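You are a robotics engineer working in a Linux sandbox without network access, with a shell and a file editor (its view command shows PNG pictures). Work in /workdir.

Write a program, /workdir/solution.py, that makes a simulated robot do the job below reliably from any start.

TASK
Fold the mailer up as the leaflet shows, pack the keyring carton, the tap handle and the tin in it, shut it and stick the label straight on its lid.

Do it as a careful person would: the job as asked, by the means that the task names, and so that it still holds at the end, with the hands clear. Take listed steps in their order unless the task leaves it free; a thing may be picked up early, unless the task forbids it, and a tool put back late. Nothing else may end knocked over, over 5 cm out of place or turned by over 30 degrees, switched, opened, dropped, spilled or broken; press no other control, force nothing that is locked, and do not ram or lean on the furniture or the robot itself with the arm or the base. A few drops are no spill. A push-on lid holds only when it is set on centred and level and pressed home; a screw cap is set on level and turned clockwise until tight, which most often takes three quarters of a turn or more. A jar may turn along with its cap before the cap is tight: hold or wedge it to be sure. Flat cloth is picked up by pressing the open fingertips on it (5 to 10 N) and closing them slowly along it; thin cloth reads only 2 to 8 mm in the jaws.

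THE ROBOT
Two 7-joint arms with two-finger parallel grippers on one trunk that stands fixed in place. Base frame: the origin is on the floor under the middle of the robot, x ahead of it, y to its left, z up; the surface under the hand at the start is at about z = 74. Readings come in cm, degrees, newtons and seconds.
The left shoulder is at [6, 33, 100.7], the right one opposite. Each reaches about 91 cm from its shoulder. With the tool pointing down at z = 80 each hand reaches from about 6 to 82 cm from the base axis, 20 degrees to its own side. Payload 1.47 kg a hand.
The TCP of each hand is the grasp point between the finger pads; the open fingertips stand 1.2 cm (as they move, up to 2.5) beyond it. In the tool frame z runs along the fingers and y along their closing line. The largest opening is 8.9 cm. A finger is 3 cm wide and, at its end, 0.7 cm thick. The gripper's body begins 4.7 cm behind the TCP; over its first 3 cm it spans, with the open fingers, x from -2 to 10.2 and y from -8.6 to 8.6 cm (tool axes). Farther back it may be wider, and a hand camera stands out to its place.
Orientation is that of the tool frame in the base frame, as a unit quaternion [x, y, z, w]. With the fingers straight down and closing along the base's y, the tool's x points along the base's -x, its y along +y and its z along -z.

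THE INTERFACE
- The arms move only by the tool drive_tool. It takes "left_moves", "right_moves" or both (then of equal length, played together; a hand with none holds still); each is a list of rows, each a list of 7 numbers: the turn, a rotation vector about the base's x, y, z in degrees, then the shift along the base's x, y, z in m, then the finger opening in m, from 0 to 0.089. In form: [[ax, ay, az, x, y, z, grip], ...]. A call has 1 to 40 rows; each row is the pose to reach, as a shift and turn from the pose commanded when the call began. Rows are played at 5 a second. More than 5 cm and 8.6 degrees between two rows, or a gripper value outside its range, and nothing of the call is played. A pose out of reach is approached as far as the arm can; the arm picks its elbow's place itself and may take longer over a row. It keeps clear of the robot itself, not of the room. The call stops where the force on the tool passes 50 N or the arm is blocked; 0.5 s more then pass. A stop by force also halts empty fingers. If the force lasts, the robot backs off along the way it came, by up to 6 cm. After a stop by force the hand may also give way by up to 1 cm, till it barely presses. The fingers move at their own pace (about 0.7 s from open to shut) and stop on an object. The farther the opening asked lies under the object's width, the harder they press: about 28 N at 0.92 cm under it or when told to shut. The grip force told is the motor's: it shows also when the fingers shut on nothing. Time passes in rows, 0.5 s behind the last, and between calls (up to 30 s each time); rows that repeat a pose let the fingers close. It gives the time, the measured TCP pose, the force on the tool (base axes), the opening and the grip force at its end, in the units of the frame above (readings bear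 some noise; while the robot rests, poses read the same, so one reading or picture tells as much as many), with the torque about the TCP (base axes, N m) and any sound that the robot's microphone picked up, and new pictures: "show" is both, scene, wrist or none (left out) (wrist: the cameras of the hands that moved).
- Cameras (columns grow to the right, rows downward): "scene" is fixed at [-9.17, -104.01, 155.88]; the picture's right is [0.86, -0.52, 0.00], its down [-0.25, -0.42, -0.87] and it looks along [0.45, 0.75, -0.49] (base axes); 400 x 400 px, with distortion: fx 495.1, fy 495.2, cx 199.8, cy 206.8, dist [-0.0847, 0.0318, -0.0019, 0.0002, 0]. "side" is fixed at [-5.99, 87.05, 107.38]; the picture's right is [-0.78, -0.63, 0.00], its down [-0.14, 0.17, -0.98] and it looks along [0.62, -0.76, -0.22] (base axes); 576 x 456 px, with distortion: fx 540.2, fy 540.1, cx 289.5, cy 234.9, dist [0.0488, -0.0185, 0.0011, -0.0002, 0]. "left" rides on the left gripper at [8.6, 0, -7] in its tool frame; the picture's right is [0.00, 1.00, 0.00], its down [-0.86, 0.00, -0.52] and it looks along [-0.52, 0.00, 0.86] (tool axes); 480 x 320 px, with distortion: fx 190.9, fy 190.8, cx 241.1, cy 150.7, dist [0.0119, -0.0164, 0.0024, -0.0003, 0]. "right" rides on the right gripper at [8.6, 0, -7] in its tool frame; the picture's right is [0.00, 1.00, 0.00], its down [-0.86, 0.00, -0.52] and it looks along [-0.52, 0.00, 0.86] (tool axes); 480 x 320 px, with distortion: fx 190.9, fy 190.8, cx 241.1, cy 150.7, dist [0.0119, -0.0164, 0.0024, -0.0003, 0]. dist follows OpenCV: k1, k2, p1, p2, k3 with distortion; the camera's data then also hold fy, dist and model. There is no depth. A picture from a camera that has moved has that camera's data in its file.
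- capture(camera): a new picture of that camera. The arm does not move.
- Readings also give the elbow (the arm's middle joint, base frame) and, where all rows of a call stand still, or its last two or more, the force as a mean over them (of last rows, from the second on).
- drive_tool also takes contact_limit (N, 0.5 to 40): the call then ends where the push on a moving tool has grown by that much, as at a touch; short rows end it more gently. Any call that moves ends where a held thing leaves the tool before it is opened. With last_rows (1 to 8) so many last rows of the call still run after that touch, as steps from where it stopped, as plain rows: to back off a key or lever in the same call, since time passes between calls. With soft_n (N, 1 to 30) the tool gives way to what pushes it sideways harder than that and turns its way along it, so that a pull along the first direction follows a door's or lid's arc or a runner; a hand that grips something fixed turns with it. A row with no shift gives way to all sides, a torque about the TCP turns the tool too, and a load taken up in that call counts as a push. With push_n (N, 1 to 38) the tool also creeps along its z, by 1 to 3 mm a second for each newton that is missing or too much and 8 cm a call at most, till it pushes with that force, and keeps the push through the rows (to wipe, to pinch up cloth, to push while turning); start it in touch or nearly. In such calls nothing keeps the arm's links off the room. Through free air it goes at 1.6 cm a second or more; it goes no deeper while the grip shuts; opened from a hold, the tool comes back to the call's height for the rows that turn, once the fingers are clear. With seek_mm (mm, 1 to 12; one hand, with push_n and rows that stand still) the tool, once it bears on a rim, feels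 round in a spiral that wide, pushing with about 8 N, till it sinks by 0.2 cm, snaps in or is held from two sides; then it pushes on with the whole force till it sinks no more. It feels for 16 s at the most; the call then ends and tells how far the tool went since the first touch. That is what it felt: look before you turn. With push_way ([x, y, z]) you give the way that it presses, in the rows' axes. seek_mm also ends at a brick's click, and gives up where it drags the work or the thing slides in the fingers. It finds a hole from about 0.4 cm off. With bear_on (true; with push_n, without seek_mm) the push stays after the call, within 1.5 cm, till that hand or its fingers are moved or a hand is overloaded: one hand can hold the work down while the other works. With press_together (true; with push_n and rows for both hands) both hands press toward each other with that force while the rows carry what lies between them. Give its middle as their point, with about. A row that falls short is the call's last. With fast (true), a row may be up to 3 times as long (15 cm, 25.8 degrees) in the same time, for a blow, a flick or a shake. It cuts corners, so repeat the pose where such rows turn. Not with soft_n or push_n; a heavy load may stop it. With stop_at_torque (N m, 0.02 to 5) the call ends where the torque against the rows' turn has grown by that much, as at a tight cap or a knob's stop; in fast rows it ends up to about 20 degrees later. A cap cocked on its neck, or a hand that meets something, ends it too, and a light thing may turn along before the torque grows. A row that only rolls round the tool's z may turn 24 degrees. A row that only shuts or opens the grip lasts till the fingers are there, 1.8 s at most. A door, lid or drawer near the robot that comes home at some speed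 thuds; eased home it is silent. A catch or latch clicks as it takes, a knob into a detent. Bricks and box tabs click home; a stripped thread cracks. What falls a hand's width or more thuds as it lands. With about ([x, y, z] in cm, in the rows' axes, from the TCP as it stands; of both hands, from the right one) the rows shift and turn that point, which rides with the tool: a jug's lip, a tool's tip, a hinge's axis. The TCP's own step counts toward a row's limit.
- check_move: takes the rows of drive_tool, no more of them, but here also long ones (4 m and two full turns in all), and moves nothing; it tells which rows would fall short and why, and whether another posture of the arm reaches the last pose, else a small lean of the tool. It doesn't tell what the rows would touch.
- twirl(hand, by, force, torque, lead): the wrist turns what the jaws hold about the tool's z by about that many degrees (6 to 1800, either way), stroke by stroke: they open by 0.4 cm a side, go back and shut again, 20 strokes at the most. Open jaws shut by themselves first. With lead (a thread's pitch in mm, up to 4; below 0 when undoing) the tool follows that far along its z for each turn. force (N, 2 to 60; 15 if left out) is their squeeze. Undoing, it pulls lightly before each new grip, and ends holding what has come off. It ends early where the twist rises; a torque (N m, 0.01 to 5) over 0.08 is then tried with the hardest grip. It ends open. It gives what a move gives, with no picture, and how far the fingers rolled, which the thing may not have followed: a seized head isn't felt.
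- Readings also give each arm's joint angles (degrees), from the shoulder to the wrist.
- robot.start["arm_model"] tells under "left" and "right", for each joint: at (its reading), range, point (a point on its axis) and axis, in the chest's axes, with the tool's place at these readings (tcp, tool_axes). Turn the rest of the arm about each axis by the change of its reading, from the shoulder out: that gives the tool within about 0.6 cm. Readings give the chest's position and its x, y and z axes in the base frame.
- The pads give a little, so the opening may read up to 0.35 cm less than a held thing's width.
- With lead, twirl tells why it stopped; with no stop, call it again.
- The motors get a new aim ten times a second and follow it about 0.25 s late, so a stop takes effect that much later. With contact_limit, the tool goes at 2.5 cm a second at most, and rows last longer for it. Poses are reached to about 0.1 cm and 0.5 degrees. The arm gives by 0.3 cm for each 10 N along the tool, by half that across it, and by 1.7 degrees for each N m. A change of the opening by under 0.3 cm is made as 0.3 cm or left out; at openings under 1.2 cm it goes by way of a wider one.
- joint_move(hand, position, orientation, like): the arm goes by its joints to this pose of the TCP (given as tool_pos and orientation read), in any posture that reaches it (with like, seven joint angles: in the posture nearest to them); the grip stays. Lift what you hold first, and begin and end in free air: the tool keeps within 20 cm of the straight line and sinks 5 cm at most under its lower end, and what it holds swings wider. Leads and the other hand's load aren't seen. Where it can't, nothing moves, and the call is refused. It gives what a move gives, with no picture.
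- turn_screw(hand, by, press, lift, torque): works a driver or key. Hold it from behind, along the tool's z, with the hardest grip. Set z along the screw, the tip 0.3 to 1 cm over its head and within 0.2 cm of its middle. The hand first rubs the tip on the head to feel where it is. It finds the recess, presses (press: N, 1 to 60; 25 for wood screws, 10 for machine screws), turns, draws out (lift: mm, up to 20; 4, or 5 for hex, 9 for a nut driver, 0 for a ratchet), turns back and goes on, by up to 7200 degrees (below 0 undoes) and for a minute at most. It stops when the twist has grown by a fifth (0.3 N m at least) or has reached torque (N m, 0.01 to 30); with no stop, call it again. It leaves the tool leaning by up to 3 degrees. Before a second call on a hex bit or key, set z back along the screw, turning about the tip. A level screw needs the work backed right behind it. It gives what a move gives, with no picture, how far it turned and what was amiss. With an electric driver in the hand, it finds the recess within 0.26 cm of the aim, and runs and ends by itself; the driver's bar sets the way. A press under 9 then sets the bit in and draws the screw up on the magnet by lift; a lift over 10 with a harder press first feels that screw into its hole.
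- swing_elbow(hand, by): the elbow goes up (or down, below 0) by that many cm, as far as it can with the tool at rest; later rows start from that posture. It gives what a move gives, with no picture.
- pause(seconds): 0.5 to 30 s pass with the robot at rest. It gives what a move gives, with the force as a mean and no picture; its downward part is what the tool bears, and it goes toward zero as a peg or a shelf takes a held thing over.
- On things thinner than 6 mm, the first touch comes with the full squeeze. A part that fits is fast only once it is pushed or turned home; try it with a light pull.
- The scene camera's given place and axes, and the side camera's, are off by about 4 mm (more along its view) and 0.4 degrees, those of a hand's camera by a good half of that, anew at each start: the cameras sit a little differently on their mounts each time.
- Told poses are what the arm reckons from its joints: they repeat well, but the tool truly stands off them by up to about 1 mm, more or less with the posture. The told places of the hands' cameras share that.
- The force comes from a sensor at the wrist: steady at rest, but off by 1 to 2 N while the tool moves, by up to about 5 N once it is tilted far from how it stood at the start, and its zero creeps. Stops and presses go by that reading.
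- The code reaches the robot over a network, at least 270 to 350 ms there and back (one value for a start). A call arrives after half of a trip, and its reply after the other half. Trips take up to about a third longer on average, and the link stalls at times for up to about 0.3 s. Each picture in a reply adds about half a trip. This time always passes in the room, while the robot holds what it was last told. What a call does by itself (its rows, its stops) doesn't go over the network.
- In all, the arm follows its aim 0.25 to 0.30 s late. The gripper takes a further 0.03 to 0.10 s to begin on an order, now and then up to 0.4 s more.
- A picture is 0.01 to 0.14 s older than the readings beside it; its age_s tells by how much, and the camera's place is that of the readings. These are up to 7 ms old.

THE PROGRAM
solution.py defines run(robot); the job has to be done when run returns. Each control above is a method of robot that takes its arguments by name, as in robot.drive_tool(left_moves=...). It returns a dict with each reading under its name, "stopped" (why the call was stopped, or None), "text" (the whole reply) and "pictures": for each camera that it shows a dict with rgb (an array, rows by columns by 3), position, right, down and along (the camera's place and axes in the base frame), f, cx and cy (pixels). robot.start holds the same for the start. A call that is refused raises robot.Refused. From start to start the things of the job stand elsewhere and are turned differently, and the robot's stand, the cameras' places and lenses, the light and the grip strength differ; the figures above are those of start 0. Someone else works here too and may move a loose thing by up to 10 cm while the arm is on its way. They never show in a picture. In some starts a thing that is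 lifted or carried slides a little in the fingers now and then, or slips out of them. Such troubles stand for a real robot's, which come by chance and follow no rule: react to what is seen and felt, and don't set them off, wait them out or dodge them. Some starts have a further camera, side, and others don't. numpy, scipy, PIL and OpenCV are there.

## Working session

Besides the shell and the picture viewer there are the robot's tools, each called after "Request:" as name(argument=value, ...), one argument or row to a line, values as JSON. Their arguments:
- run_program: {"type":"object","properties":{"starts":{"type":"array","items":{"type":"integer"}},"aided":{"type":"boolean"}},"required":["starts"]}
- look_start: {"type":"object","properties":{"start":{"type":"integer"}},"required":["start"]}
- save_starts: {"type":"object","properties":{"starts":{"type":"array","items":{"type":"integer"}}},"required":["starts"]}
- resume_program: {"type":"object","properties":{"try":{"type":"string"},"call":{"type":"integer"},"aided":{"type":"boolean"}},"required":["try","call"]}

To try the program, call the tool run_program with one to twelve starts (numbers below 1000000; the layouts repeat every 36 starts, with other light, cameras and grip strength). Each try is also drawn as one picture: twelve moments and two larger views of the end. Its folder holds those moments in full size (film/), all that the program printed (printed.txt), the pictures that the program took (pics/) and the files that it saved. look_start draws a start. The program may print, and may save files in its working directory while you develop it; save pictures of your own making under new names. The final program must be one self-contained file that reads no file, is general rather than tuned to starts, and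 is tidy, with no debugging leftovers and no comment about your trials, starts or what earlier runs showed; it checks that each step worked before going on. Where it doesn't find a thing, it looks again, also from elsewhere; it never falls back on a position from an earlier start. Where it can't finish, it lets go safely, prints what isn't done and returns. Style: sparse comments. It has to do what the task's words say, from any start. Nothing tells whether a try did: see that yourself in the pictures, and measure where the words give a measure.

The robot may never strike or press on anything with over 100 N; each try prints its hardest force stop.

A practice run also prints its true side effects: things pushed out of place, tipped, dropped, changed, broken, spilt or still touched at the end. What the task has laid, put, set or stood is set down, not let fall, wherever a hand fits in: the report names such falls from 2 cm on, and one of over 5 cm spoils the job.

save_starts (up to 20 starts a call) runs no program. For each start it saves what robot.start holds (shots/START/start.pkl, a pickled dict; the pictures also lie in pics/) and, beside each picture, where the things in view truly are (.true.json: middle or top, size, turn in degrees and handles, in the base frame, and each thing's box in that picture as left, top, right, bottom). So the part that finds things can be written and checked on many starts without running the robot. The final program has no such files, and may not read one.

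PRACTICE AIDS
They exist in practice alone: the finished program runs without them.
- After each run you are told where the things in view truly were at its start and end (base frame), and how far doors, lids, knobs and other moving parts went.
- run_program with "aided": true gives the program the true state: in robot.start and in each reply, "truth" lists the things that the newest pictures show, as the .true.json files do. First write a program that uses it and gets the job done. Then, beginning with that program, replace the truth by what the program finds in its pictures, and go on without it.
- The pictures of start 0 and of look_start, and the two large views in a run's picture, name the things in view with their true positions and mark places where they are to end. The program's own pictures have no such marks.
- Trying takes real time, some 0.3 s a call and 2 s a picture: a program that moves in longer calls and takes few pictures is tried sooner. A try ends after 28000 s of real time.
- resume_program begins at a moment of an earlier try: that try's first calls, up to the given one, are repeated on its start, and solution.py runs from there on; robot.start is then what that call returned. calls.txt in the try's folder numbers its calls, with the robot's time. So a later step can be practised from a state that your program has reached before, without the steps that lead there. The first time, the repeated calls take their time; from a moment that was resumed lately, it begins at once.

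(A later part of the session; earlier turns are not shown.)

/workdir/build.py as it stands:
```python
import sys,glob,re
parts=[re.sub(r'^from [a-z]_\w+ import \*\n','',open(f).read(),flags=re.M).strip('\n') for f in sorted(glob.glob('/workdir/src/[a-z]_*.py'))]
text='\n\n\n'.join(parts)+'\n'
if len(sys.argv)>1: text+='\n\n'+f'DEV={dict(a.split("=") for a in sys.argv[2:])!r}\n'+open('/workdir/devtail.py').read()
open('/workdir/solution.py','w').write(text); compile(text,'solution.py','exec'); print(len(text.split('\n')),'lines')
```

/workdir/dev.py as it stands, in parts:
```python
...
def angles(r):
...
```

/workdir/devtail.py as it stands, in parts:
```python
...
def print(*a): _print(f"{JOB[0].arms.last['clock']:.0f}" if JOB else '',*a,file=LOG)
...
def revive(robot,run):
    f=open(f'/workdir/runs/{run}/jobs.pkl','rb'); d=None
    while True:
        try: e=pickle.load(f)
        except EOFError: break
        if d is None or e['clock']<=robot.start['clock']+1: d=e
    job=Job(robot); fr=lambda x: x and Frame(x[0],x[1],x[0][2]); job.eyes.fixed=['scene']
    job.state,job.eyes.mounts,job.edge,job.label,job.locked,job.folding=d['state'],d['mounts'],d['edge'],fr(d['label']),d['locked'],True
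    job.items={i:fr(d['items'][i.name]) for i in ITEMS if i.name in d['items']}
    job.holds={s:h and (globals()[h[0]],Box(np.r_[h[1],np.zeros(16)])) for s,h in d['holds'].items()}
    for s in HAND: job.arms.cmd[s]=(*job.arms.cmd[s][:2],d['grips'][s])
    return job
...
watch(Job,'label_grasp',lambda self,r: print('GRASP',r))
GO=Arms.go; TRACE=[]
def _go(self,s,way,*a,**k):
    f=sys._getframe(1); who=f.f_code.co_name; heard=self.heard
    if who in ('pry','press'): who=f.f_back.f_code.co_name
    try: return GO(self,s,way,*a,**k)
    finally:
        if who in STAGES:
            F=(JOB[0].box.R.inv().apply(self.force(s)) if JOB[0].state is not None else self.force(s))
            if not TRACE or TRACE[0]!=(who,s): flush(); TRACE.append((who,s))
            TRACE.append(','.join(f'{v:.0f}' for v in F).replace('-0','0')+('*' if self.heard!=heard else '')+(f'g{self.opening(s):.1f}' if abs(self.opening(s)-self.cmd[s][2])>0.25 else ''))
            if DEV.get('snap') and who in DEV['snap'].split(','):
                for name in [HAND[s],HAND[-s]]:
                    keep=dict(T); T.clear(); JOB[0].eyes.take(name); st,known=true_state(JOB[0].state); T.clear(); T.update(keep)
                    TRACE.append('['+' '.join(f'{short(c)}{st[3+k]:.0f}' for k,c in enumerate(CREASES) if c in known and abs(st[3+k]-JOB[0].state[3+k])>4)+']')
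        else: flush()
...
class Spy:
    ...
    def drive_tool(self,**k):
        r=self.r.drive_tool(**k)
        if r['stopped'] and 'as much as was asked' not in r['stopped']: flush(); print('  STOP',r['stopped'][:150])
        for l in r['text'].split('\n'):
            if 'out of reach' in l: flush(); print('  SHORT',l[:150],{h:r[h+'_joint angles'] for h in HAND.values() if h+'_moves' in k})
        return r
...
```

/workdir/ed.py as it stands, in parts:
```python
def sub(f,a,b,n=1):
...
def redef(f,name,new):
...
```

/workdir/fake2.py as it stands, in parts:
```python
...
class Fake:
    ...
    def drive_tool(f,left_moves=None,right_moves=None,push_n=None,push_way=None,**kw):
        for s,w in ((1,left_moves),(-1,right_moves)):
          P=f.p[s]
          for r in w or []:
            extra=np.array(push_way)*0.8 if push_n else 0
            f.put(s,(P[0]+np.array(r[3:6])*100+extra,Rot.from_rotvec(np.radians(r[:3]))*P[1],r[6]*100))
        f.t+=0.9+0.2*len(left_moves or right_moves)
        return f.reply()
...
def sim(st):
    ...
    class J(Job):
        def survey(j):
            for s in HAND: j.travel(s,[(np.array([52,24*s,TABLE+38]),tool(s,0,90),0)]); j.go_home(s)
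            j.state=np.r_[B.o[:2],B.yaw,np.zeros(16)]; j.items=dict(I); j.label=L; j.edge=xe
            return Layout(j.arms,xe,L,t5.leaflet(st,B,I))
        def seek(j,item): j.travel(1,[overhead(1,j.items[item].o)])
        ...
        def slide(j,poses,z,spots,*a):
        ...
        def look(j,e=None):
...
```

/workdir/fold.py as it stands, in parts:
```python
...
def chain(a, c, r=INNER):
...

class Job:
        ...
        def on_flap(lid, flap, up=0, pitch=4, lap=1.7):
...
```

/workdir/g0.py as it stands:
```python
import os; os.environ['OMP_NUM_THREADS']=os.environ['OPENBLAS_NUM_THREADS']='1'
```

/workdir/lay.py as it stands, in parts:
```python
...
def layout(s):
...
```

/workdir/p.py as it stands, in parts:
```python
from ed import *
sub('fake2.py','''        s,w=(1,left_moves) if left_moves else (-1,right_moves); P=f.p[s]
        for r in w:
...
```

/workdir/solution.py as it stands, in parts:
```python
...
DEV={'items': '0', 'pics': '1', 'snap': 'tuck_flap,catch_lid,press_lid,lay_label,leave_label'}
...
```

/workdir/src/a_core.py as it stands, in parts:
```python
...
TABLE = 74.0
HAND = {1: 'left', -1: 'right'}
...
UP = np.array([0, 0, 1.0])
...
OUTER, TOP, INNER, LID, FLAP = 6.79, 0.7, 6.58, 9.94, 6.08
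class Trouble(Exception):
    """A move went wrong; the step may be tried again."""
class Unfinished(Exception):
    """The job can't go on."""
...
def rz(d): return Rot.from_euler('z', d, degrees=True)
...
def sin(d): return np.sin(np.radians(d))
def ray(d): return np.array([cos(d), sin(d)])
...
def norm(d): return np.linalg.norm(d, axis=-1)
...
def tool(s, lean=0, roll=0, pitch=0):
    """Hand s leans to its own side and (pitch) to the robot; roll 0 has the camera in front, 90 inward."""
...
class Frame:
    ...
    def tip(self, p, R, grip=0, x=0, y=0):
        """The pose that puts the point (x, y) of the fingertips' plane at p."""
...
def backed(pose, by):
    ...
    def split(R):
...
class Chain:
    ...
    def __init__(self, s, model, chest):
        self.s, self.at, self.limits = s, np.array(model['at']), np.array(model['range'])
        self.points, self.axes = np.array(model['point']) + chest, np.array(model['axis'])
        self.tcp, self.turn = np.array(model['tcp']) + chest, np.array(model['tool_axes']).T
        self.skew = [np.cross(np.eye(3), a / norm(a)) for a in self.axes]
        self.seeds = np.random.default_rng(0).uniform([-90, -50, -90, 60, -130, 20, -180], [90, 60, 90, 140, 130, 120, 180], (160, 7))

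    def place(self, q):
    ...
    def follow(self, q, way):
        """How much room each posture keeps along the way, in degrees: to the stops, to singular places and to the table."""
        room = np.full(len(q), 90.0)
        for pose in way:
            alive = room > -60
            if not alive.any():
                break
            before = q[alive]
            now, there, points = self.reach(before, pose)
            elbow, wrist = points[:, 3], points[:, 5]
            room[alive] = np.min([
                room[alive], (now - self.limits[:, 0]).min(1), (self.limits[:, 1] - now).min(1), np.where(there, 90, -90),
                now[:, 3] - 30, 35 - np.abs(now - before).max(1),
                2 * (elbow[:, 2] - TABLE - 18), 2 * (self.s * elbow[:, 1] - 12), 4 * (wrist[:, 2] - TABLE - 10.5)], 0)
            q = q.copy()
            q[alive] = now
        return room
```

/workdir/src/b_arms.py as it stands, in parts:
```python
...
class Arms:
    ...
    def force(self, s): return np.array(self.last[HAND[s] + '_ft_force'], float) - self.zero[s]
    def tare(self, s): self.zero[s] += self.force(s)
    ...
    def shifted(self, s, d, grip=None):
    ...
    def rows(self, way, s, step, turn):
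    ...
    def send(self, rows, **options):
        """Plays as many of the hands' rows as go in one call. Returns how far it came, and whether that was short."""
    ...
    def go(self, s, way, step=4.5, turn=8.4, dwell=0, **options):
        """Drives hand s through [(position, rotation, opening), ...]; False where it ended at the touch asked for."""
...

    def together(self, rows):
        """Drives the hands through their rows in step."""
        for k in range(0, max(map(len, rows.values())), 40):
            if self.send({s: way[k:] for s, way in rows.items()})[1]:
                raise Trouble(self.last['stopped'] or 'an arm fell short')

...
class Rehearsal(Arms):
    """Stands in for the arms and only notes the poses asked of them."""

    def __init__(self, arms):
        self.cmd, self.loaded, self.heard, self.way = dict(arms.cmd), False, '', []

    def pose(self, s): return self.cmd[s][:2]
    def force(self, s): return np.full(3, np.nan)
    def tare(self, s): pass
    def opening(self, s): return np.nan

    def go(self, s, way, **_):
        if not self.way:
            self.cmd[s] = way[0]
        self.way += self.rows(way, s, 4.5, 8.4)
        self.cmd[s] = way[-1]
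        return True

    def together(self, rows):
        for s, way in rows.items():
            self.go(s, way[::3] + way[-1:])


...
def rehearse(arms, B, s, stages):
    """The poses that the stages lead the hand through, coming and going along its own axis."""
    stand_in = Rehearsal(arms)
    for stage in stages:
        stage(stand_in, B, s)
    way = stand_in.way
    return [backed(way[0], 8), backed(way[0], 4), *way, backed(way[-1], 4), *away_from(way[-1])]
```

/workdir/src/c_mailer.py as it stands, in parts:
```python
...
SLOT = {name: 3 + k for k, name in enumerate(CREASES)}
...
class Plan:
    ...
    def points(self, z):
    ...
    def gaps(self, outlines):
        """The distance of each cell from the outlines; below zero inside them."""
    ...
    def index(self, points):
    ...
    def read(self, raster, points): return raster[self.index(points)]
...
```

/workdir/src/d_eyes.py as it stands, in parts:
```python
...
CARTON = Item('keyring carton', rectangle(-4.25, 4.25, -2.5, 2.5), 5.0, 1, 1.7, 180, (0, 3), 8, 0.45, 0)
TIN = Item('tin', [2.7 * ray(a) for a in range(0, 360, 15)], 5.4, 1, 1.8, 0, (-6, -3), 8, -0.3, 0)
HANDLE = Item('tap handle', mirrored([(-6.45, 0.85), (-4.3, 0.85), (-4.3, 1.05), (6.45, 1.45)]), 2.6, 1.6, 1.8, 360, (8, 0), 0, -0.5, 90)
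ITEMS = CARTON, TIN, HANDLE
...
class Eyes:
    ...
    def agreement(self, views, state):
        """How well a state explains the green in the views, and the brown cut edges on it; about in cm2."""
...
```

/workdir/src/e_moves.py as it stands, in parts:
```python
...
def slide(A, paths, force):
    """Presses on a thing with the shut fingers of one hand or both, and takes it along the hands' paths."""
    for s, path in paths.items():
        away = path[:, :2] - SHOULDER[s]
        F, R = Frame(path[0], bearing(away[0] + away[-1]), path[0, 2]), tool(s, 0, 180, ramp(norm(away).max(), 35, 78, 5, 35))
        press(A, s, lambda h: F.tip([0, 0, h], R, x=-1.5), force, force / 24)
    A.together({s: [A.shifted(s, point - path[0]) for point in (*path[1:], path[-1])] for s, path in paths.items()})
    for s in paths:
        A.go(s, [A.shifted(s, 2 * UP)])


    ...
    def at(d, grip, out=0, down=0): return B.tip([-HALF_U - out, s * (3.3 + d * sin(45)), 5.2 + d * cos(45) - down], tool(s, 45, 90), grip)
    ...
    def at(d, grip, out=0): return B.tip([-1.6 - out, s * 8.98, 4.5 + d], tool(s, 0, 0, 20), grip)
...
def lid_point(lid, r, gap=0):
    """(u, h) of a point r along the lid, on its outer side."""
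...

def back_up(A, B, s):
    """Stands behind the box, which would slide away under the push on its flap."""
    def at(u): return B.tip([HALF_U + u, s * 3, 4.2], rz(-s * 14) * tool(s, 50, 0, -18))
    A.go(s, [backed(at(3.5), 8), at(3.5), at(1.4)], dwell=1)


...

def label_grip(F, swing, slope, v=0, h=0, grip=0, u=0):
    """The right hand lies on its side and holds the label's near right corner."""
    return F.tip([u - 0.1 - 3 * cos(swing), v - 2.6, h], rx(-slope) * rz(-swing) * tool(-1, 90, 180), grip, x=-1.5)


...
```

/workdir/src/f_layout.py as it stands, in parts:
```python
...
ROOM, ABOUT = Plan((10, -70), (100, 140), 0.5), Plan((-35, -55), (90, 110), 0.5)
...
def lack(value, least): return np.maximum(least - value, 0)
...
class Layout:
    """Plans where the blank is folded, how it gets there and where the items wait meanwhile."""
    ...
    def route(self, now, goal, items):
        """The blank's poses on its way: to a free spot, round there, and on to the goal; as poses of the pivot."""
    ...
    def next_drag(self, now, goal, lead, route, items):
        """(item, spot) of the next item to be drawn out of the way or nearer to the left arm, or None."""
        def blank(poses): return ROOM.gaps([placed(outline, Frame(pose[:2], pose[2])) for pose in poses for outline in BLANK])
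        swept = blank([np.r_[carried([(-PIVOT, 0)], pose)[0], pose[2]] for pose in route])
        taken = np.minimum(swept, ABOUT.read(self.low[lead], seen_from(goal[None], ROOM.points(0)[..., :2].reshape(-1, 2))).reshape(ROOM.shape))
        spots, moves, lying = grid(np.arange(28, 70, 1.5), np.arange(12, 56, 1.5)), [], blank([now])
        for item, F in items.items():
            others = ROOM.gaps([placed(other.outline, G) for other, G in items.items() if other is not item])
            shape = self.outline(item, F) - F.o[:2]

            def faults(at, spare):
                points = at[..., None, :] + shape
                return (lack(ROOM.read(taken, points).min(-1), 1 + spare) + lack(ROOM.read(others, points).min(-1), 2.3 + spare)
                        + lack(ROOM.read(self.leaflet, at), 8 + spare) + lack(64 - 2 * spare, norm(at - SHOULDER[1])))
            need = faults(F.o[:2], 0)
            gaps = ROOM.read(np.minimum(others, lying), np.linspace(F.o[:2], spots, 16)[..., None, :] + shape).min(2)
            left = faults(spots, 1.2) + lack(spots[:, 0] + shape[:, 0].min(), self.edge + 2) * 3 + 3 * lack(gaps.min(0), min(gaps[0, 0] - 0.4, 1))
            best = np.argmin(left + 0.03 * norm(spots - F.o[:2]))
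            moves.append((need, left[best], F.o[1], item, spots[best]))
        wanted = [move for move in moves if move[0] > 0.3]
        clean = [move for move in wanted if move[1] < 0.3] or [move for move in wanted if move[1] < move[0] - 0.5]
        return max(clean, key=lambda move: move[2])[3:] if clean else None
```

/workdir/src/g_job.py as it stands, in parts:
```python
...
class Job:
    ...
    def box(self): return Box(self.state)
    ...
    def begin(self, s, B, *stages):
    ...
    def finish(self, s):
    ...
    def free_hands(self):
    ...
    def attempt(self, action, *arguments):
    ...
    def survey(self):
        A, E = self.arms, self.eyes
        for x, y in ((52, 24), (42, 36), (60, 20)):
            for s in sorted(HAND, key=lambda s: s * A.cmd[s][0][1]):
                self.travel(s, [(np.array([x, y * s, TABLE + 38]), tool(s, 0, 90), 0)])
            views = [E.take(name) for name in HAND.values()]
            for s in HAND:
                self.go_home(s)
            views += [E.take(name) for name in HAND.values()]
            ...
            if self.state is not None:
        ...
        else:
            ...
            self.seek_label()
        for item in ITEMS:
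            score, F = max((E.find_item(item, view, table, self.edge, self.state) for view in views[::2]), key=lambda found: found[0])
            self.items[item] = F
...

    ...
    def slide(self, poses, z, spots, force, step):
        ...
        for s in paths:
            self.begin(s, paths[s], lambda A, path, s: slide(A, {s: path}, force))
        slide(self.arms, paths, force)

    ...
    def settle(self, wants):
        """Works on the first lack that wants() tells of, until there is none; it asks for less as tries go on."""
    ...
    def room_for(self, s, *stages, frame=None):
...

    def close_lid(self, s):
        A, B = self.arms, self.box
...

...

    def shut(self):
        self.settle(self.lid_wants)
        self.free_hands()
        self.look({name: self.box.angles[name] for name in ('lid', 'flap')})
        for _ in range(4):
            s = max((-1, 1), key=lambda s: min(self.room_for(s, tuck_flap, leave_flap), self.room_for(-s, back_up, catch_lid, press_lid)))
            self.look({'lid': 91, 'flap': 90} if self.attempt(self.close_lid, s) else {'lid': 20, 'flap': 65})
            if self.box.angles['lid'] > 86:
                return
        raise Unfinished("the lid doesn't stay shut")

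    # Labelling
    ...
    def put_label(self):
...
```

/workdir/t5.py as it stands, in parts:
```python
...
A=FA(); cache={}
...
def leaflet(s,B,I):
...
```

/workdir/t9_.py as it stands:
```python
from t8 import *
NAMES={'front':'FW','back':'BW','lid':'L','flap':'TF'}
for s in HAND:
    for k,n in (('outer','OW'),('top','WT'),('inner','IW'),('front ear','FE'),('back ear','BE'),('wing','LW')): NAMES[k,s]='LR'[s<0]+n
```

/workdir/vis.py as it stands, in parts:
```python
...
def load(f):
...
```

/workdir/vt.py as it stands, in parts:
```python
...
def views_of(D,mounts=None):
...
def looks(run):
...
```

```bash
cd /workdir && sed -n 39,375p src/d_eyes.py
```

```text
class View:
    """A picture. mount is the camera's error, shared by its pictures: a shift and a turn in its own axes."""

    def __init__(self, name, picture, mount, solids):
        self.name, self.mount, self.eye = name, mount, np.array(picture['position'], float)
        self.axes = np.array([picture[k] for k in ('right', 'down', 'along')], float)
        self.focal, self.middle = np.array([picture['f'], picture.get('fy', picture['f'])]), np.array([picture['cx'], picture['cy']]) - 0.5
        self.scale = (max(self.eye[2] - TABLE, 20) / picture['f']) ** 2
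        self.lens = picture.get('dist', np.zeros(5))
        self.rgb = cv2.GaussianBlur(picture['rgb'].astype(np.float32), (0, 0), 0.6)
        r, g, b = np.moveaxis(self.rgb, -1, 0)
        self.tint = g - r
        self.green = np.clip(np.minimum(g - r, 2 * (g - b)) / (g + r + 20) / 0.1 - 0.4, 0, 1)
        self.robot = np.full(r.shape, 1e3, np.float32)
        for depth, solid in sorted(((norm(solid - self.eye).min(), solid) for solid in solids), key=lambda d: -d[0]):
            if ((solid - self.eye) @ self.axes[2]).min() > 0.8:
                cv2.fillConvexPoly(self.robot, cv2.convexHull(np.round(self.project(solid)).astype(np.int32)), float(depth))
        self.robot = cv2.erode(self.robot, np.ones((5, 5)))
        self.votes = (2 * self.green - 1) * (self.robot > 900)
        brown = cv2.morphologyEx((r - g) / (r + g + 20), cv2.MORPH_TOPHAT, np.ones((11, 11)))
        self.cuts = cv2.GaussianBlur(cv2.dilate(np.clip(brown / 0.1 - 0.5, 0, 1), np.ones((5, 5))), (0, 0), 1.2)

    def project(self, points, change=0):
        mount = self.mount + change
        d = ((points - self.eye) @ self.axes.T - mount[:3]) @ Rot.from_rotvec(np.radians(mount[3:])).as_matrix()
        x, y = (d[..., k] / np.maximum(d[..., 2], 0.1) for k in (0, 1))
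        k1, k2, p1, p2, k3 = self.lens
        r2 = np.minimum(x * x + y * y, 2.6)
        bent = 1 + r2 * (k1 + r2 * (k2 + r2 * k3))
        x, y = np.clip(x, -9, 9), np.clip(y, -9, 9)
        return np.stack([x * bent + 2 * p1 * x * y + p2 * (r2 + 2 * x * x),
                         y * bent + 2 * p2 * x * y + p1 * (r2 + 2 * y * y)], -1) * self.focal + self.middle

    def silhouette(self, faces):
        pixels, mask = np.round(16 * self.project(np.concatenate(faces))).astype(np.int32), np.zeros(self.green.shape, np.uint8)
        for face in np.split(pixels, np.cumsum([len(face) for face in faces[:-1]])):
            cv2.fillPoly(mask, [face], 1, shift=4)
        return mask

    def shows(self, points):
        pixels = self.project(points)
        inside = ((pixels > 2) & (pixels < np.array(self.robot.shape[::-1]) - 3)).all(-1)
        return inside & (lookup(self.robot, pixels) > norm(points - self.eye) + 2)

    def across(self, points, along, outward):
        """The pixels of edge points, and the outward direction across the edge in the picture."""
        pixels = self.project(points)
        normal = (self.project(points + 0.1 * along) - pixels)[:, ::-1] * [1, -1]
        normal *= np.sign(np.sum(normal * (self.project(points + 0.1 * outward) - pixels), 1))[:, None]
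        return pixels, normal / np.maximum(norm(normal), 1e-9)[:, None]

    def steps(self, image, inside, pixels, normal, reach):
        """Where within reach the image falls most steeply going outward, and by how much."""
        way = np.arange(-reach - 2, reach + 2.01, 0.5)
        line = pixels[:, None] + way[:, None] * normal[:, None]
        values, held = lookup(image, line), lookup(inside, line)
        fall = values[:, :-4] - values[:, 4:]
        a, b, c = fall[:, :-2], fall[:, 1:-1], fall[:, 2:]
        peak = np.maximum(b, 0) * (b >= a) * (b >= c) * (held[:, :-6] > 0.5)
        place = way[3:-3] + 0.25 * (c - a) / np.maximum(2 * b - a - c, 1e-3)
        best = np.arange(len(peak)), (peak * np.exp(-0.5 * (way[3:-3] / reach) ** 2)).argmax(1)
        return np.clip(place[best], -reach - 1, reach + 1), peak[best]


def refine(views, edges, chosen, contrast, start, spread, reaches, calibrate=False):
    """Fits a shape's state to the edges in the views; with calibrate, the cameras' mounts too.

    Returns the state, its standard errors and the share of the edge points that were found in their place.
    """
    free, state = np.flatnonzero(spread), start.astype(float)
    mounts = {view.name: view.mount for view in views} if calibrate else {}
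    prior = 1 / np.concatenate([spread[free]] + [np.repeat([0.22, 0.22] if name in HAND.values() else [0.5, 0.4], 3) for name in mounts])
    for reach in reaches:
        normal_matrix, found = np.diag(prior ** 2), []
        gradient = prior ** 2 * np.concatenate([(start - state)[free]] + [-mount for mount in mounts.values()])
        for view in views:
            points, along, outward = edges(state, view.eye)
            keep = chosen(state, view.eye) & view.shows(points)
            if keep.sum() < 5:
                continue
            points = points[keep]
            pixels, normal = view.across(points, along[keep], outward[keep])
            span = max(1.5, round(2 * reach * view.focal[0] / np.median(norm(points - view.eye))) / 2)
            miss, fall = view.steps(*contrast(view), pixels, normal, span)
            moved = [view.project(edges(state + 0.01 * np.eye(len(state))[k], view.eye)[0][keep]) for k in free]
            moved += [view.project(points, 0.01 * (name == view.name) * row) for name in mounts for row in np.eye(6)]
            J = np.sum((np.array(moved) - pixels) * normal, 2).T / 0.01
            slack = max(0.6, span / 3)
            weight = np.clip(fall / 12 - 0.4, 0, 1) / (1 + (miss / slack) ** 2) / (4 * slack ** 2)
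            normal_matrix += J.T @ (weight[:, None] * J)
            gradient += J.T @ (weight * miss)
            found += list((fall > 6) & (np.abs(miss) < 1.3))
        change = np.linalg.solve(normal_matrix, gradient)
        state[free] += change[:len(free)]
        for mount, part in zip(mounts.values(), change[len(free):].reshape(-1, 6)):
            mount += part
    errors = np.zeros(len(state))
    errors[free] = np.sqrt(np.diag(np.linalg.inv(normal_matrix)))[:len(free)]
    return state, errors, np.mean(found) if len(found) > 20 else 0


@dataclass(eq=False)
class Item:
    name: str
    outline: list
    width: float
    squeeze: float
    thick: float
    period: int  # the turn after which it looks the same
    hue: tuple
    pitch: int  # of the hand that holds it
    u: float  # its place and turn in the box
    turn: int


CARTON = Item('keyring carton', rectangle(-4.25, 4.25, -2.5, 2.5), 5.0, 1, 1.7, 180, (0, 3), 8, 0.45, 0)
TIN = Item('tin', [2.7 * ray(a) for a in range(0, 360, 15)], 5.4, 1, 1.8, 0, (-6, -3), 8, -0.3, 0)
HANDLE = Item('tap handle', mirrored([(-6.45, 0.85), (-4.3, 0.85), (-4.3, 1.05), (6.45, 1.45)]), 2.6, 1.6, 1.8, 360, (8, 0), 0, -0.5, 90)
ITEMS = CARTON, TIN, HANDLE
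LABEL, LABEL_Z = rectangle(-2.2, 2.2, -4.45, 4.45), TABLE + 7.55
FEEDER = rectangle(0.2, 12, -6, 6)
HUES = np.array([[1, 0, 1 / 3], [-1, 1, 1 / 3], [0, -1, 1 / 3]])


def around(point, radius, cell): return Plan(point[:2] - radius, (2 * radius, 2 * radius), cell)
def placed(outline, frame): return frame.at(np.c_[outline, np.zeros(len(outline))])[:, :2]


def match(plan, layers, yaws, z):
    """The frame at which the sum over the layers (image, outlines, from gap, to gap) of the image's mean in that band is highest."""
    best = -np.inf, None
    radius = plan.cell * np.ceil(max(norm(np.concatenate(outlines)).max() + far for _, outlines, _, far in layers) / plan.cell + 1)
    patch = Plan((-radius, -radius), (2 * radius + 1e-6,) * 2, plan.cell)
    for yaw in yaws:
        score = 0
        for image, outlines, near, far in layers:
            gaps = patch.gaps([placed(outline, Frame((0, 0), yaw)) for outline in outlines])
            band = ((gaps > near) & (gaps <= far)).astype(np.float32)
            score = score + cv2.filter2D(image.astype(np.float32), -1, band / band.sum(), borderType=cv2.BORDER_REPLICATE)
        if score.max() > best[0]:
            best = score.max(), Frame(plan.corner + plan.cell * np.array(np.unravel_index(score.argmax(), score.shape)), yaw, z)
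    return best


def whiteness(view):
    white = cv2.morphologyEx(view.rgb.min(2), cv2.MORPH_CLOSE, np.ones((5, 5)))
    return white, np.ones_like(white)


class Eyes:
    def __init__(self, arms):
        self.arms, self.mailer, self.mounts = arms, Mailer(), {}
        self.fixed = [name for name in arms.robot.start['pictures'] if name not in HAND.values()]

    def take(self, name):
        picture = self.arms.robot.capture(camera=name)['pictures'][name]
        return View(name, picture, self.mounts.setdefault(name, np.zeros(6)), robot_solids(self.arms))

    def search(self, views, state, span, yaws):
        """The mailer's state with the place and yaw, among those near, at which its outline has green within and none without."""
        steps = np.arange(-span, span + 0.1, 1.2)
        shifts = np.array([(x, y, 0) for x in steps for y in steps])
        best = -np.inf, state
        for yaw in yaws:
            trial, score = np.r_[state[:2], yaw, state[3:]], np.zeros(len(shifts))
            for view in views:
                keep = np.flatnonzero(self.mailer.telling(trial, view.eye)[0])[::3]
                points, _, outward = (part[keep] for part in self.mailer.edges(trial, view.eye))
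                inner, outer = (lookup(view.green, view.project(points + gap * outward + shifts[:, None])) for gap in (-1.1, 1.1))
                score += (inner - outer).sum(1)
            if score.max() > best[0]:
                best = score.max(), trial + np.pad(shifts[score.argmax()], (0, len(state) - 3))
        return best[1]

    def fit(self, views, state, spread, reaches=(1.2, 0.8, 0.5, 0.3, 0.3), calibrate=False):
        return refine(views, self.mailer.edges, lambda *at: np.any(self.mailer.telling(*at), 0),
                      lambda view: (view.tint, view.green), state, spread, reaches, calibrate)

    def agreement(self, views, state):
        """How well a state explains the green in the views, and the brown cut edges on it; about in cm2."""
        faces, score = self.mailer.faces(state), 0
        for view in views:
            mask = view.silhouette(faces)
            score += cv2.mean(view.votes, mask)[0] * cv2.countNonZero(mask) * view.scale
            points = self.mailer.edges(state, view.eye)[0]
            points = points[self.mailer.telling(state, view.eye)[1] & view.shows(points)]
            score += np.sum(lookup(view.cuts, view.project(points)) - 0.3) if len(points) else 0
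        return score

    def quality(self, views, state):
        """How much greener the views are just within the state's silhouette than just outside it; 1 at best."""
        faces, bands = self.mailer.faces(state), ([0], [0])
        for view in views:
            mask = view.silhouette(faces) * 2.0 - 1
            for band, side in zip(bands, (1, -1)):
                depth = cv2.distanceTransform((side * mask > 0).astype(np.uint8), cv2.DIST_L2, 3)
                band += list(view.green[(depth > 2) & (depth < 7) & (view.robot > 900)])
        return np.mean(bands[0]) - np.mean(bands[1])

    def scan(self, views, state, before, names):
        """Tries each of the named creases at all angles; without a sign to the contrary it stays as it was before."""
        for name in names:
            trials = np.tile(state, (36, 1))
            trials[:, SLOT[name]] = np.r_[before[SLOT[name]], state[SLOT[name]], np.arange(-45, 121, 5)]
            scores = [self.agreement(views, trial) for trial in trials]
            state = trials[np.argmax(scores - 0.02 * np.abs(trials[:, SLOT[name]] - before[SLOT[name]]))]
        return state

    def track(self, views, before, expected):
        """The mailer's state after a move that should have brought creases to the expected angles, or None."""
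        guess = before.copy()
        guess[[SLOT[name] for name in expected]] = list(expected.values())
        tray = min(guess[SLOT['inner', s]] for s in HAND) > 70
        doubt = np.array([1.5, 1.5, 5] + [8 if name in expected else 1 if tray and name in WALLS else 3 for name in CREASES])

        def best(states): return max(states, key=partial(self.agreement, views))
        def fitted(state): return self.fit(views, state, doubt, (1.5, 1, 0.6, 0.4, 0.3))[0]
        starts, names = [guess, before][:1 + bool(expected)], list(expected)
        for _ in range(2):
            state = fitted(self.scan(views, best(map(fitted, starts)), before, names))
            if self.quality(views, state) > 0.55:
                return state
            starts = [self.search(views, start, 12, start[2] + np.arange(-40, 41, 5)) for start in starts] + [state]
            names += [name for name in ('back', 'lid', 'front') if name not in names]

    def green_map(self, views, plan):
        """Where the table is green in the pictures that show it."""
        points = plan.points(TABLE)
        shown = [view.shows(points) for view in views]
        return sum(lookup(view.green, view.project(points)) * k for view, k in zip(views, shown)) > 0.6 * sum(shown)

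    def find_blank(self, views):
        """The flat blank's state, or None."""
        plan = Plan((15, -60), (80, 120), 0.5)
        green = cv2.morphologyEx(self.green_map(views, plan).astype(np.uint8), cv2.MORPH_OPEN, np.ones((9, 9)))
        count, _, stats, middles = cv2.connectedComponentsWithStats(green)
        if count < 2:
            return None
        middle = plan.corner + plan.cell * middles[1 + stats[1:, cv2.CC_STAT_AREA].argmax()][::-1]
        state = self.search(views[-2:], np.r_[middle, np.zeros(1 + len(CREASES))], 9.6, range(0, 360, 6))
        state, _, found = self.fit(views, state, np.r_[3, 3, 6, np.zeros(len(CREASES))], (2, 1.5, 1, 0.5, 0.3, 0.3), True)
        return state if found > 0.6 else None

    def table_edge(self, views):
        """The x at which the warm colour of the table begins."""
        plan, rise = Plan((15, -45), (45, 90), 0.25), 0
        points = plan.points(TABLE)
        for view in views:
            pixels = view.project(points)
            r, _, b = np.moveaxis(lookup(view.rgb, pixels), -1, 0)
            warm, clear = (r - b) / (r + b + 30), view.shows(points) & (lookup(view.green, pixels) < 0.1)
            rise = rise + (np.clip(warm[4:] - warm[:-4], -0.08, 0.08) * (clear[4:] & clear[:-4])).sum(1)
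        return plan.corner[0] + plan.cell * (2 + np.convolve(rise, np.ones(3), 'same').argmax())

    def table_colour(self, view, edge):
        points = Plan((edge + 2, -45), (42, 90), 1.0).points(TABLE)
        pixels = view.project(points[view.shows(points)])
        colours = np.log(lookup(view.rgb, pixels[lookup(view.green, pixels) < 0.1]) + 10)
        if len(colours) < 50:
            return None
        colours = colours[np.argsort(colours[:, 0] - colours[:, 2])][len(colours) // 4:]
        return np.median(colours, 0)

    def unlike_table(self, view, points, edge, cell):
        """How each point's colour differs from that of the table about it: in two hues and in brightness."""
        colour = self.table_colour(view, edge)
        if colour is None:
            return np.zeros(points.shape), np.zeros(points.shape[:2], bool)
        shown = view.shows(points)
        off = (np.log(lookup(view.rgb, view.project(points)) + 10) - colour) @ HUES
        plain = (shown & (norm(off[..., :2] * [1.5, 1]) < 0.1) & (np.abs(off[..., 2]) < 0.6)).astype(float)
        def smooth(image): return cv2.GaussianBlur(image, (0, 0), 4 / cell)
        return off - smooth(off * plain[..., None]) / (smooth(plain)[..., None] + 0.01), shown

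    def find_item(self, item, view, plan, edge, state):
        """(score, frame) of the place in the plan that looks most like the item."""
        points = plan.points(TABLE + 1.1)
        off, shown = self.unlike_table(view, points, edge, plan.cell)
        odd = np.clip(np.maximum(norm(off[..., :2] * [1.5, 1]) / 0.12, np.maximum(off[..., 2] / 0.2, -off[..., 2] / 0.5)) - 0.4, 0, 1)
        hue = np.clip(off[..., :2] @ item.hue, 0, 1)
        card = np.isfinite(self.mailer.depths(state, view.eye, points[::2, ::2].reshape(-1, 3)).min(1))
        card = cv2.resize(card.reshape(points[::2, ::2].shape[:2]).astype(np.uint8), plan.shape[::-1]) > 0
        odd[card & (lookup(view.green, view.project(points)) > 0.2)] = 0
        layers = [(np.where(shown, odd * (0.6 + 0.4 * hue), 0.3), [item.outline], -9, 0), (-np.where(shown, odd, 0.3), [item.outline], 0.2, 1.5)]
        return match(plan, layers, np.arange(0, item.period or 1, 9), TABLE)

    def fit_item(self, item, view, frame, reach=1):
        """The item's frame, fitted to its silhouette, and the share of that which was found."""
        flat, outward = rim(item.outline, 0.35)

        def edges(state, eye):
            F = Frame(state[:2], state[2], frame.o[2])
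            points, out = F.at(np.c_[flat, np.zeros(len(flat))]), F.R.apply(np.c_[outward, np.zeros(len(flat))])
            high = np.sum((eye - points) * out, 1) < 0
            return points + np.where(high, item.thick, 0)[:, None] * UP, np.cross(UP, out), out
        start = np.r_[frame.o[:2], frame.yaw]
        points, _, out = edges(start, view.eye)
        ring = (points + 1.2 * out)[view.shows(points + 1.2 * out)]
        if len(ring) < 10:
            return frame, 0
        logs = np.log(view.rgb + 10)
        off = (logs - np.median(lookup(logs, view.project(ring)), 0)) @ HUES
        odd = np.minimum(np.maximum(norm(off[..., :2] * [1.5, 1]) / 0.12, off[..., 2] / 0.2), 2).astype(np.float32)
        state, _, found = refine([view], edges, lambda *_: True, lambda _: (25 * odd, odd), start, np.array([1.5, 1.5, 15 * bool(item.period)]), (reach, 0.7, 0.5, 0.3, 0.3))
        return Frame(state[:2], state[2], frame.o[2]), found

    def find_leaflet(self, view, plan, known):
        """The distance from the leaflet, which shows by the green of its pictures."""
        green = self.green_map([view], plan) & (plan.gaps(known) > 2.5)
        return plan.distances(cv2.morphologyEx(green.astype(np.uint8), cv2.MORPH_OPEN, np.ones((4, 4))) > 0) - 4

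    def find_label(self, view, plan, edge):
        """(score, frame) of the label, white at the front of its dark grey feeder."""
        points = plan.points(LABEL_Z)
        colour = self.table_colour(view, edge)
        if colour is None:
            return -np.inf, None
        below = view.eye + (points - view.eye) * (view.eye[2] - TABLE) / (view.eye[2] - LABEL_Z)
        pixels = view.project(points)
        shown = view.shows(points) & (below[..., 0] > edge - 1) & (lookup(view.green, pixels) < 0.3)
        r, _, b = np.moveaxis(np.log(lookup(view.rgb, pixels) + 10) - colour, -1, 0)
        dark = np.clip(-r / 0.4, 0, 1) * np.clip((b - r) / 0.15, 0, 1) * shown
        white = np.clip((np.log(lookup(whiteness(view)[0], pixels) + 10) - colour[2]) / 0.3, 0, 1) * shown
        layers = [(dark, [rectangle(2.8, 12, -6, 6)], -9, 0), (0.5 * white - 0.7 * dark * (1 - white), [LABEL], -9, 0), (-0.5 * dark, [FEEDER], 0.5, 3)]
        return match(plan, layers, range(-72, 73, 6), LABEL_Z)

    def fit_label(self, view, frame, reaches=(1, 0.7, 0.4, 0.25, 0.25)):
        """The label's frame, fitted to its edges, and the share of them that was found."""
        flat, outward = rim(LABEL, 0.3)
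        keep = (flat[:, 0] < -0.6) | (flat[:, 0] > 1.1)
        def edges(state, _):
            F = Frame(state[:2], state[2], frame.o[2])
            out = F.R.apply(np.c_[outward, np.zeros(len(flat))])
            return F.at(np.c_[flat, np.zeros(len(flat))]), np.cross(UP, out), out
        state, _, found = refine([view], edges, lambda *_: keep, whiteness, np.r_[frame.o[:2], frame.yaw], np.array([1.5, 1.5, 10]), reaches)
        return Frame(state[:2], state[2], frame.o[2]), found
```

```bash
cd /workdir && cat t10.py | head -30; cat > t14.py <<'E'
from vt import *
class Ar: 
    class robot: start={'pictures':{}}
E_=Eyes(Ar)
def mounts_at(run,clock):
    f=open(f'/workdir/runs/{run}/jobs.pkl','rb'); d=None
    while True:
        try: e=pickle.load(f)
        except EOFError: break
        if d is None or e['clock']<=clock+1: d=e
    return d['mounts']
if __name__=='__main__':
  for st in (0,1,3,7,24,30,35):
    run=f'060_start{st}'
    for D,before,exp,true,known,got in looks(run):
        if 'flap' in exp and abs(got[SLOT['flap']]-true[SLOT['flap']])>20:
            V=views_of([d for d in D if d['name'] in('left','right')][-2:],mounts_at(run,D[-1]['clock']))
            s=got.copy(); out=[]
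            for a in range(0,126,10): s[SLOT['flap']]=a; out.append(E_.agreement(V,s))
            print(st,round(true[SLOT['flap']]),np.round(np.array(out)-max(out)).astype(int))
E
python3 t14.py
```

```text
from t9_ import *
for run in sys.argv[1].split(','):
    E=eyes(run); L=looks(run); rng=np.random.default_rng(0)
    for k,(D,before,exp,true,known,used) in enumerate(L):
        V=views_of([d for d in D if d['name'] in ('left','right') and 'look' in d['tag']][-2:],E.mounts)
        if 'pose' not in known or len(V)<2: continue
        if len(sys.argv)>2 and not int(sys.argv[2])<=k<=int(sys.argv[3]): continue
        before=before+np.pad(rng.normal(0,[.6,.6,2]),(0,len(CREASES))); t0=time.time()
        st=E.track(V,before,exp)
        if st is None: print(k,'LOST'); continue
        print('%2d %.0fs q%.2f %5.2f %5.2f %5.1f'%(k,time.time()-t0,E.quality(V,st),*wrap(st[:3]-true[:3])),*[f"{NAMES[c]}={st[SLOT[c]]:.0f}"+('?' if c not in known else f"({true[SLOT[c]]:.0f})") for c in CREASES if c in exp or abs(st[SLOT[c]]-true[SLOT[c]])>5])
0 49 [-93 -83 -77 -57 -26  -2  -7 -12 -11  -9  -7  -3   0]
0 49 [-222 -194 -163 -117  -59   -8  -19  -34  -37  -31  -22   -9    0]
1 44 [-103  -99  -75  -45  -13   -6  -13  -11  -11   -8   -7   -3    0]
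1 44 [-232 -208 -161 -100  -39  -13  -33  -38  -40  -30  -23  -10    0]
3 49 [-116  -93  -65  -35   -5   -5   -9   -8   -8   -5   -4   -1    0]
3 49 [-227 -181 -124  -65  -10  -18  -38  -42  -39  -31  -22   -9    0]
7 45 [-129 -109  -83  -54  -23   -5  -13  -12  -10   -8   -6   -4    0]
7 45 [-252 -210 -157  -98  -37  -13  -33  -39  -40  -30  -23  -10    0]
24 48 [-115  -90  -61  -30   -3   -6   -9   -9   -8   -6   -4   -1    0]
24 48 [-239 -190 -134  -70  -13  -18  -37  -42  -40  -31  -22   -9    0]
30 45 [-113 -102  -75  -45  -13   -6  -13  -11  -10   -7   -6   -3    0]
30 45 [-241 -210 -156  -97  -34  -13  -34  -40  -41  -31  -23   -9    0]
35 45 [-89 -85 -70 -40  -9  -7 -13 -11 -10  -7  -6  -2   0]
35 45 [-216 -189 -156  -97  -36  -14  -35  -40  -41  -32  -23   -9    0]
```

```bash
cd /workdir && cp -r src keep/v060 && cat > /tmp/e1.py <<'E'
from ed import *
sub('d',"""            trials = np.tile(state, (36, 1))
            trials[:, SLOT[name]] = np.r_[before[SLOT[name]], state[SLOT[name]], np.arange(-45, 121, 5)]
""","""            angles = np.r_[before[SLOT[name]], state[SLOT[name]], np.arange(-45, 81 if name == 'flap' else 111, 5)]
            trials = np.tile(state, (len(angles), 1))
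            trials[:, SLOT[name]] = angles
""")
s=open('src/e_moves.py').read()
a=s.index('def back_up('); b=s.index('def label_grip(')
s=s[:a]+'''def on_flap(B, s, lid, flap, up=0):
    """The flap's edge lies under the shut fingers at first; later their corner pushes its face."""
    u, h = lid_point(lid, LID) + FLAP * ray(90 + lid + flap) + 0.14 * ray(lid + flap) - 2.3 * ray(90 + max(lid + flap, 94))
    return B.tip([u, 0, h + up], tool(s, 12, 0, 4), x=-1.5)


def on_lid(B, s, lid, gap=0):
    u, h = lid_point(lid, 5.5, 0.15 + 0.45 * sin(lid) + gap)
    return B.tip([u, s * 5.5, h], rz(-s * 14) * tool(s, 55, 0, -18), x=1.5)


def tuck_flap(A, B, s):
    """Hand s bends the flap under while the other lowers the lid. Their pushes cancel, so the box stays in place."""
    def check():
        if norm(A.force(s)) < 1.5:
            raise Trouble('the finger has lost the flap')
    lid, flap = B.angles['lid'], B.angles['flap']
    A.go(-s, [backed(on_lid(B, -s, lid, 3), 5), on_lid(B, -s, lid, 3), on_lid(B, -s, lid, 1.2)])
    A.go(s, [on_flap(B, s, lid, flap, 4), on_flap(B, s, lid, flap, 1.5)], dwell=1)
    A.tare(s)
    bends = np.linspace((lid, flap), (lid + 10, 106), 7)
    A.go(s, [on_flap(B, s, *bend) for bend in bends], step=1.2)
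    check()
    bends = np.r_[np.linspace(bends[-1], (max(lid + 14, 40), 120), 12), np.linspace((max(lid + 17, 44), 121), (64, 115), 7)]
    A.together({s: [on_flap(B, s, *bend) for bend in bends],
                -s: [on_lid(B, -s, angle, max(1.2 - 0.4 * k, 0) - (k < 4) * 0) for k, (angle, _) in enumerate(bends)]})
    check()
    A.go(s, [A.shifted(s, B.R.apply(d)) for d in ([-1, 0, 0.3], [-2, s, 2], [-5, s * 8, 7])], step=1.5)
    A.go(-s, [on_lid(B, -s, angle) for angle in (70, 76, 82, 88, 92, 96)], step=0.6, dwell=5)
    A.go(-s, [A.shifted(-s, 4 * UP)])


'''+s[b:]
s=s.replace("on_lid(B, -s, angle, max(1.2 - 0.4 * k, 0) - (k < 4) * 0)","on_lid(B, -s, angle, max(1.6 - 0.4 * k, 0))")
open('src/e_moves.py','w').write(s)
sub('e',"for s, path in paths.items()})\n    for s in paths:","for s, path in paths.items()},\n               push_n=force, push_way=[0, 0, -1])\n    for s in paths:")
sub('b','''    def together(self, rows):
        """Drives the hands through their rows in step."""
        for k in range(0, max(map(len, rows.values())), 40):
            if self.send({s: way[k:] for s, way in rows.items()})[1]:''','''    def together(self, rows, **options):
        """Drives the hands through their rows in step."""
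        for k in range(0, max(map(len, rows.values())), 40):
            if self.send({s: way[k:] for s, way in rows.items()}, **options)[1]:''')
sub('b','''    """Stands in for the arms and only notes the poses asked of them."""

    def __init__(self, arms):
        self.cmd, self.loaded, self.heard, self.way = dict(arms.cmd), False, '', []
''','''    """Stands in for the arms and only notes the poses asked of one hand."""

    def __init__(self, arms, s):
        self.cmd, self.s, self.loaded, self.way = dict(arms.cmd), s, False, []
''')
sub('b','''        if not self.way:
            self.cmd[s] = way[0]
        self.way += self.rows(way, s, 4.5, 8.4)
        self.cmd[s] = way[-1]
''','''        if s == self.s:
            self.cmd[s] = self.cmd[s] if self.way else way[0]
            self.way += self.rows(way, s, 4.5, 8.4)
        self.cmd[s] = way[-1]
''')
sub('b',"    def together(self, rows):\n        for s, way","    def together(self, rows, **_):\n        for s, way")
sub('b',"Rehearsal(arms)","Rehearsal(arms, s)")
sub('g',"""            self.begin(s, paths[s], lambda A, path, s: slide(A, {s: path}, force))""","""            self.begin(s, None, lambda A, *_: slide(A, paths, force))""")
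redef('g','close_lid','''    def close_lid(self):
        B = self.box
        def tuck(s): return lambda A, *_: tuck_flap(A, B, s)
        s = max((-1, 1), key=lambda s: min(self.room_for(hand, tuck(s)) for hand in HAND))
        for hand in (-s, s):
            self.begin(hand, B, tuck(s))
        tuck_flap(self.arms, B, s)
        for hand in (s, -s):
            self.finish(hand)
''')
redef('g','shut','''    def shut(self):
        self.settle(self.lid_wants)
        self.free_hands()
        self.look({name: self.box.angles[name] for name in ('lid', 'flap')})
        for _ in range(4):
            self.look({'lid': 91, 'flap': 90} if self.attempt(self.close_lid) else {'lid': 20, 'flap': 65})
            if self.box.angles['lid'] > 72:
                self.state[[SLOT['lid'], SLOT['flap']]] = 91, 90
                return
        raise Unfinished("the lid doesn't stay shut")
''')
sub('a',"        self.skew = [","        self.feeder = np.zeros(2)\n        self.skew = [")
sub('a',"""            elbow, wrist = points[:, 3], points[:, 5]
""","""            elbow, wrist = points[:, 3], points[:, 5]
            floor = TABLE + np.interp(norm(wrist[:, :2] - self.feeder), [13, 18], [4.5, 0])
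""")
sub('a',"4 * (wrist[:, 2] - TABLE - 10.5)","4 * (wrist[:, 2] - floor - 10.5)")
sub('a',"to singular places and to the table.","to singular places, the table and the feeder.")
sub('g',"""        for item in ITEMS:
            score, F = max(""","""        for chain in A.chains.values():
            chain.feeder = self.label.at([4.5, 0, 0])[:2]
        for item in ITEMS:
            score, F = max(""")
sub('devtail.py',"    for s in HAND: job.arms.cmd[s]=","    for c in job.arms.chains.values(): c.feeder=job.label.at([4.5,0,0])[:2]\n    for s in HAND: job.arms.cmd[s]=")
sub('devtail.py',"print('  STOP',r['stopped'][:150])","print('  STOP',r['stopped'].replace('the force on the tool passed its limit','').split('(the readings')[0].split('; the comm')[0][:150],*[np.round(r[h+'_ft_force']).tolist() for h in HAND.values()])")
sub('fake2.py',"j.label=L; j.edge=xe","j.label=L; j.edge=xe\n            for c in [*j.arms.chains.values(),*R.ch.values()]: c.feeder=L.at([4.5,0,0])[:2]")
sub('fake2.py',"extra=np.array(push_way)*0.8 if push_n else 0","extra=np.array(push_way)*0.8 if push_n and not push_way[2] else 0")
E
python3 /tmp/e1.py 2>&1 || PYTHONPATH=$PYTHONPATH:/workdir python3 /tmp/e1.py; cat ed.py
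```

```text
def sub(f,a,b,n=1):
    f=f if '.' in f else __import__('glob').glob(f'/workdir/src/{f}_*.py')[0]
    t=open(f).read(); assert t.count(a)>=1,('missing',a[:70]); assert n==0 or t.count(a)==n,('count',t.count(a),a[:70]); open(f,'w').write(t.replace(a,b))
def redef(f,name,new):
    import re
    f=f if '.' in f else __import__('glob').glob(f'/workdir/src/{f}_*.py')[0]
    t=open(f).read(); ind=re.match(r' *',new.lstrip('\n')).group(0)
    m=list(re.finditer(rf'^{ind}def {name}\(',t,re.M)); assert len(m)>=1,name; a=m[0].start()
    e=re.search(rf'\n+(?= {{0,{len(ind)}}}\S)|\n*\Z',t[a+5:]); b=a+5+e.start()
    open(f,'w').write(t[:a]+new.strip('\n')+t[b:])
```

```bash
cd /workdir && python3 - <<'E'
from ed import *
sub('f',"return (lack(ROOM.read(taken, points).min(-1), 1 + spare) + lack(ROOM.read(others, points).min(-1), 2.3 + spare)\n                        + lack(ROOM.read(self.leaflet, at), 8 + spare)","return (3 * lack(ROOM.read(taken, points).min(-1), 1 + spare) + lack(ROOM.read(others, points).min(-1), 2.3 + spare)\n                        + 2 * lack(ROOM.read(self.leaflet, at), 8 + spare)")
sub('f',"+ 3 * lack(gaps.min(0), min(gaps[0, 0] - 0.4, 1))","+ 2 * lack(gaps.min(0), min(gaps[0, 0] - 0.4, 1))")
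sub('f',"if move[1] < move[0] - 0.5]","if move[1] < move[0] - 1]")
E
cat > t15.py <<'E'
from fake2 import *
B,I,L,xe=layout(9); R=Fake(9); j=Job(R); lay=Layout(j.arms,xe,L,t5.leaflet(9,B,I))
items={CARTON:Frame((66.1,46.3),99),TIN:Frame((54.8,52.4),0),HANDLE:Frame((56.3,45),31)}
now=np.array([51.2,16.2,4.5]); goal=np.array([51,16.5,5.])
for k in range(6):
    d=lay.next_drag(now,goal,1,lay.route(now,goal,items),items)
    if not d: break
    print(d[0].name,d[1]); items[d[0]]=Frame(d[1],items[d[0]].yaw)
E
python3 t15.py; timeout 560 python3 fake2.py 16 0
```

```text
tap handle [64. 54.]
tin [52.  52.5]
16 T854 jm19 cpu16 S (15, 0) {}
0 T865 jm20 cpu15 S (30, 20) (30, 0) {'fold_back_earR': (2, 'j1')}
```

```bash
cd /workdir && awk '$2>870 && $2<884' runs/060_start0/calls.txt; cat > exp.py <<'E'
job=revive(robot,'060_start0')
job.shut(); job.put_label()
job.look()
E
python3 build.py dev items=0 pics=1 snap=tuck_flap,lay_label,leave_label resume=exp.py
```

```text
445 870.7 s drive_tool
446 872.5 s drive_tool
447 876.5 s drive_tool
448 876.9 s capture
449 877.3 s capture
450 879.4 s capture
451 881.6 s drive_tool
1897 lines
```

```bash
cd /workdir && python3 - <<'E'
from ed import *
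sub('devtail.py',"""GO=Arms.go; TRACE=[]
def _go(self,s,way,*a,**k):
    f=sys._getframe(1); who""","""GO=Arms.go; TOG=Arms.together; TRACE=[]
def _tog(self,rows,**k): return traced(self,list(rows)[0],lambda: TOG(self,rows,**k),len(rows)>1)
def _go(self,s,way,*a,**k): return traced(self,s,lambda: GO(self,s,way,*a,**k))
Arms.together=_tog
def traced(self,s,call,both=False):
    f=sys._getframe(2); who""")
sub('devtail.py',"    try: return GO(self,s,way,*a,**k)\n","    try: return call()\n")
sub('devtail.py',"            if DEV.get('snap') and","            if both: TRACE[-1]+='/'+','.join(f'{v:.0f}' for v in JOB[0].box.R.inv().apply(self.force(-s)))\n            if DEV.get('snap') and")
E
cat > exp.py <<'E'
job=revive(robot,'060_start0'); job.state[SLOT['flap']]=47
job.shut(); job.put_label()
job.look()
E
python3 build.py dev items=0 pics=1 snap=tuck_flap,lay_label,leave_label resume=exp.py
```

```text
1901 lines
```

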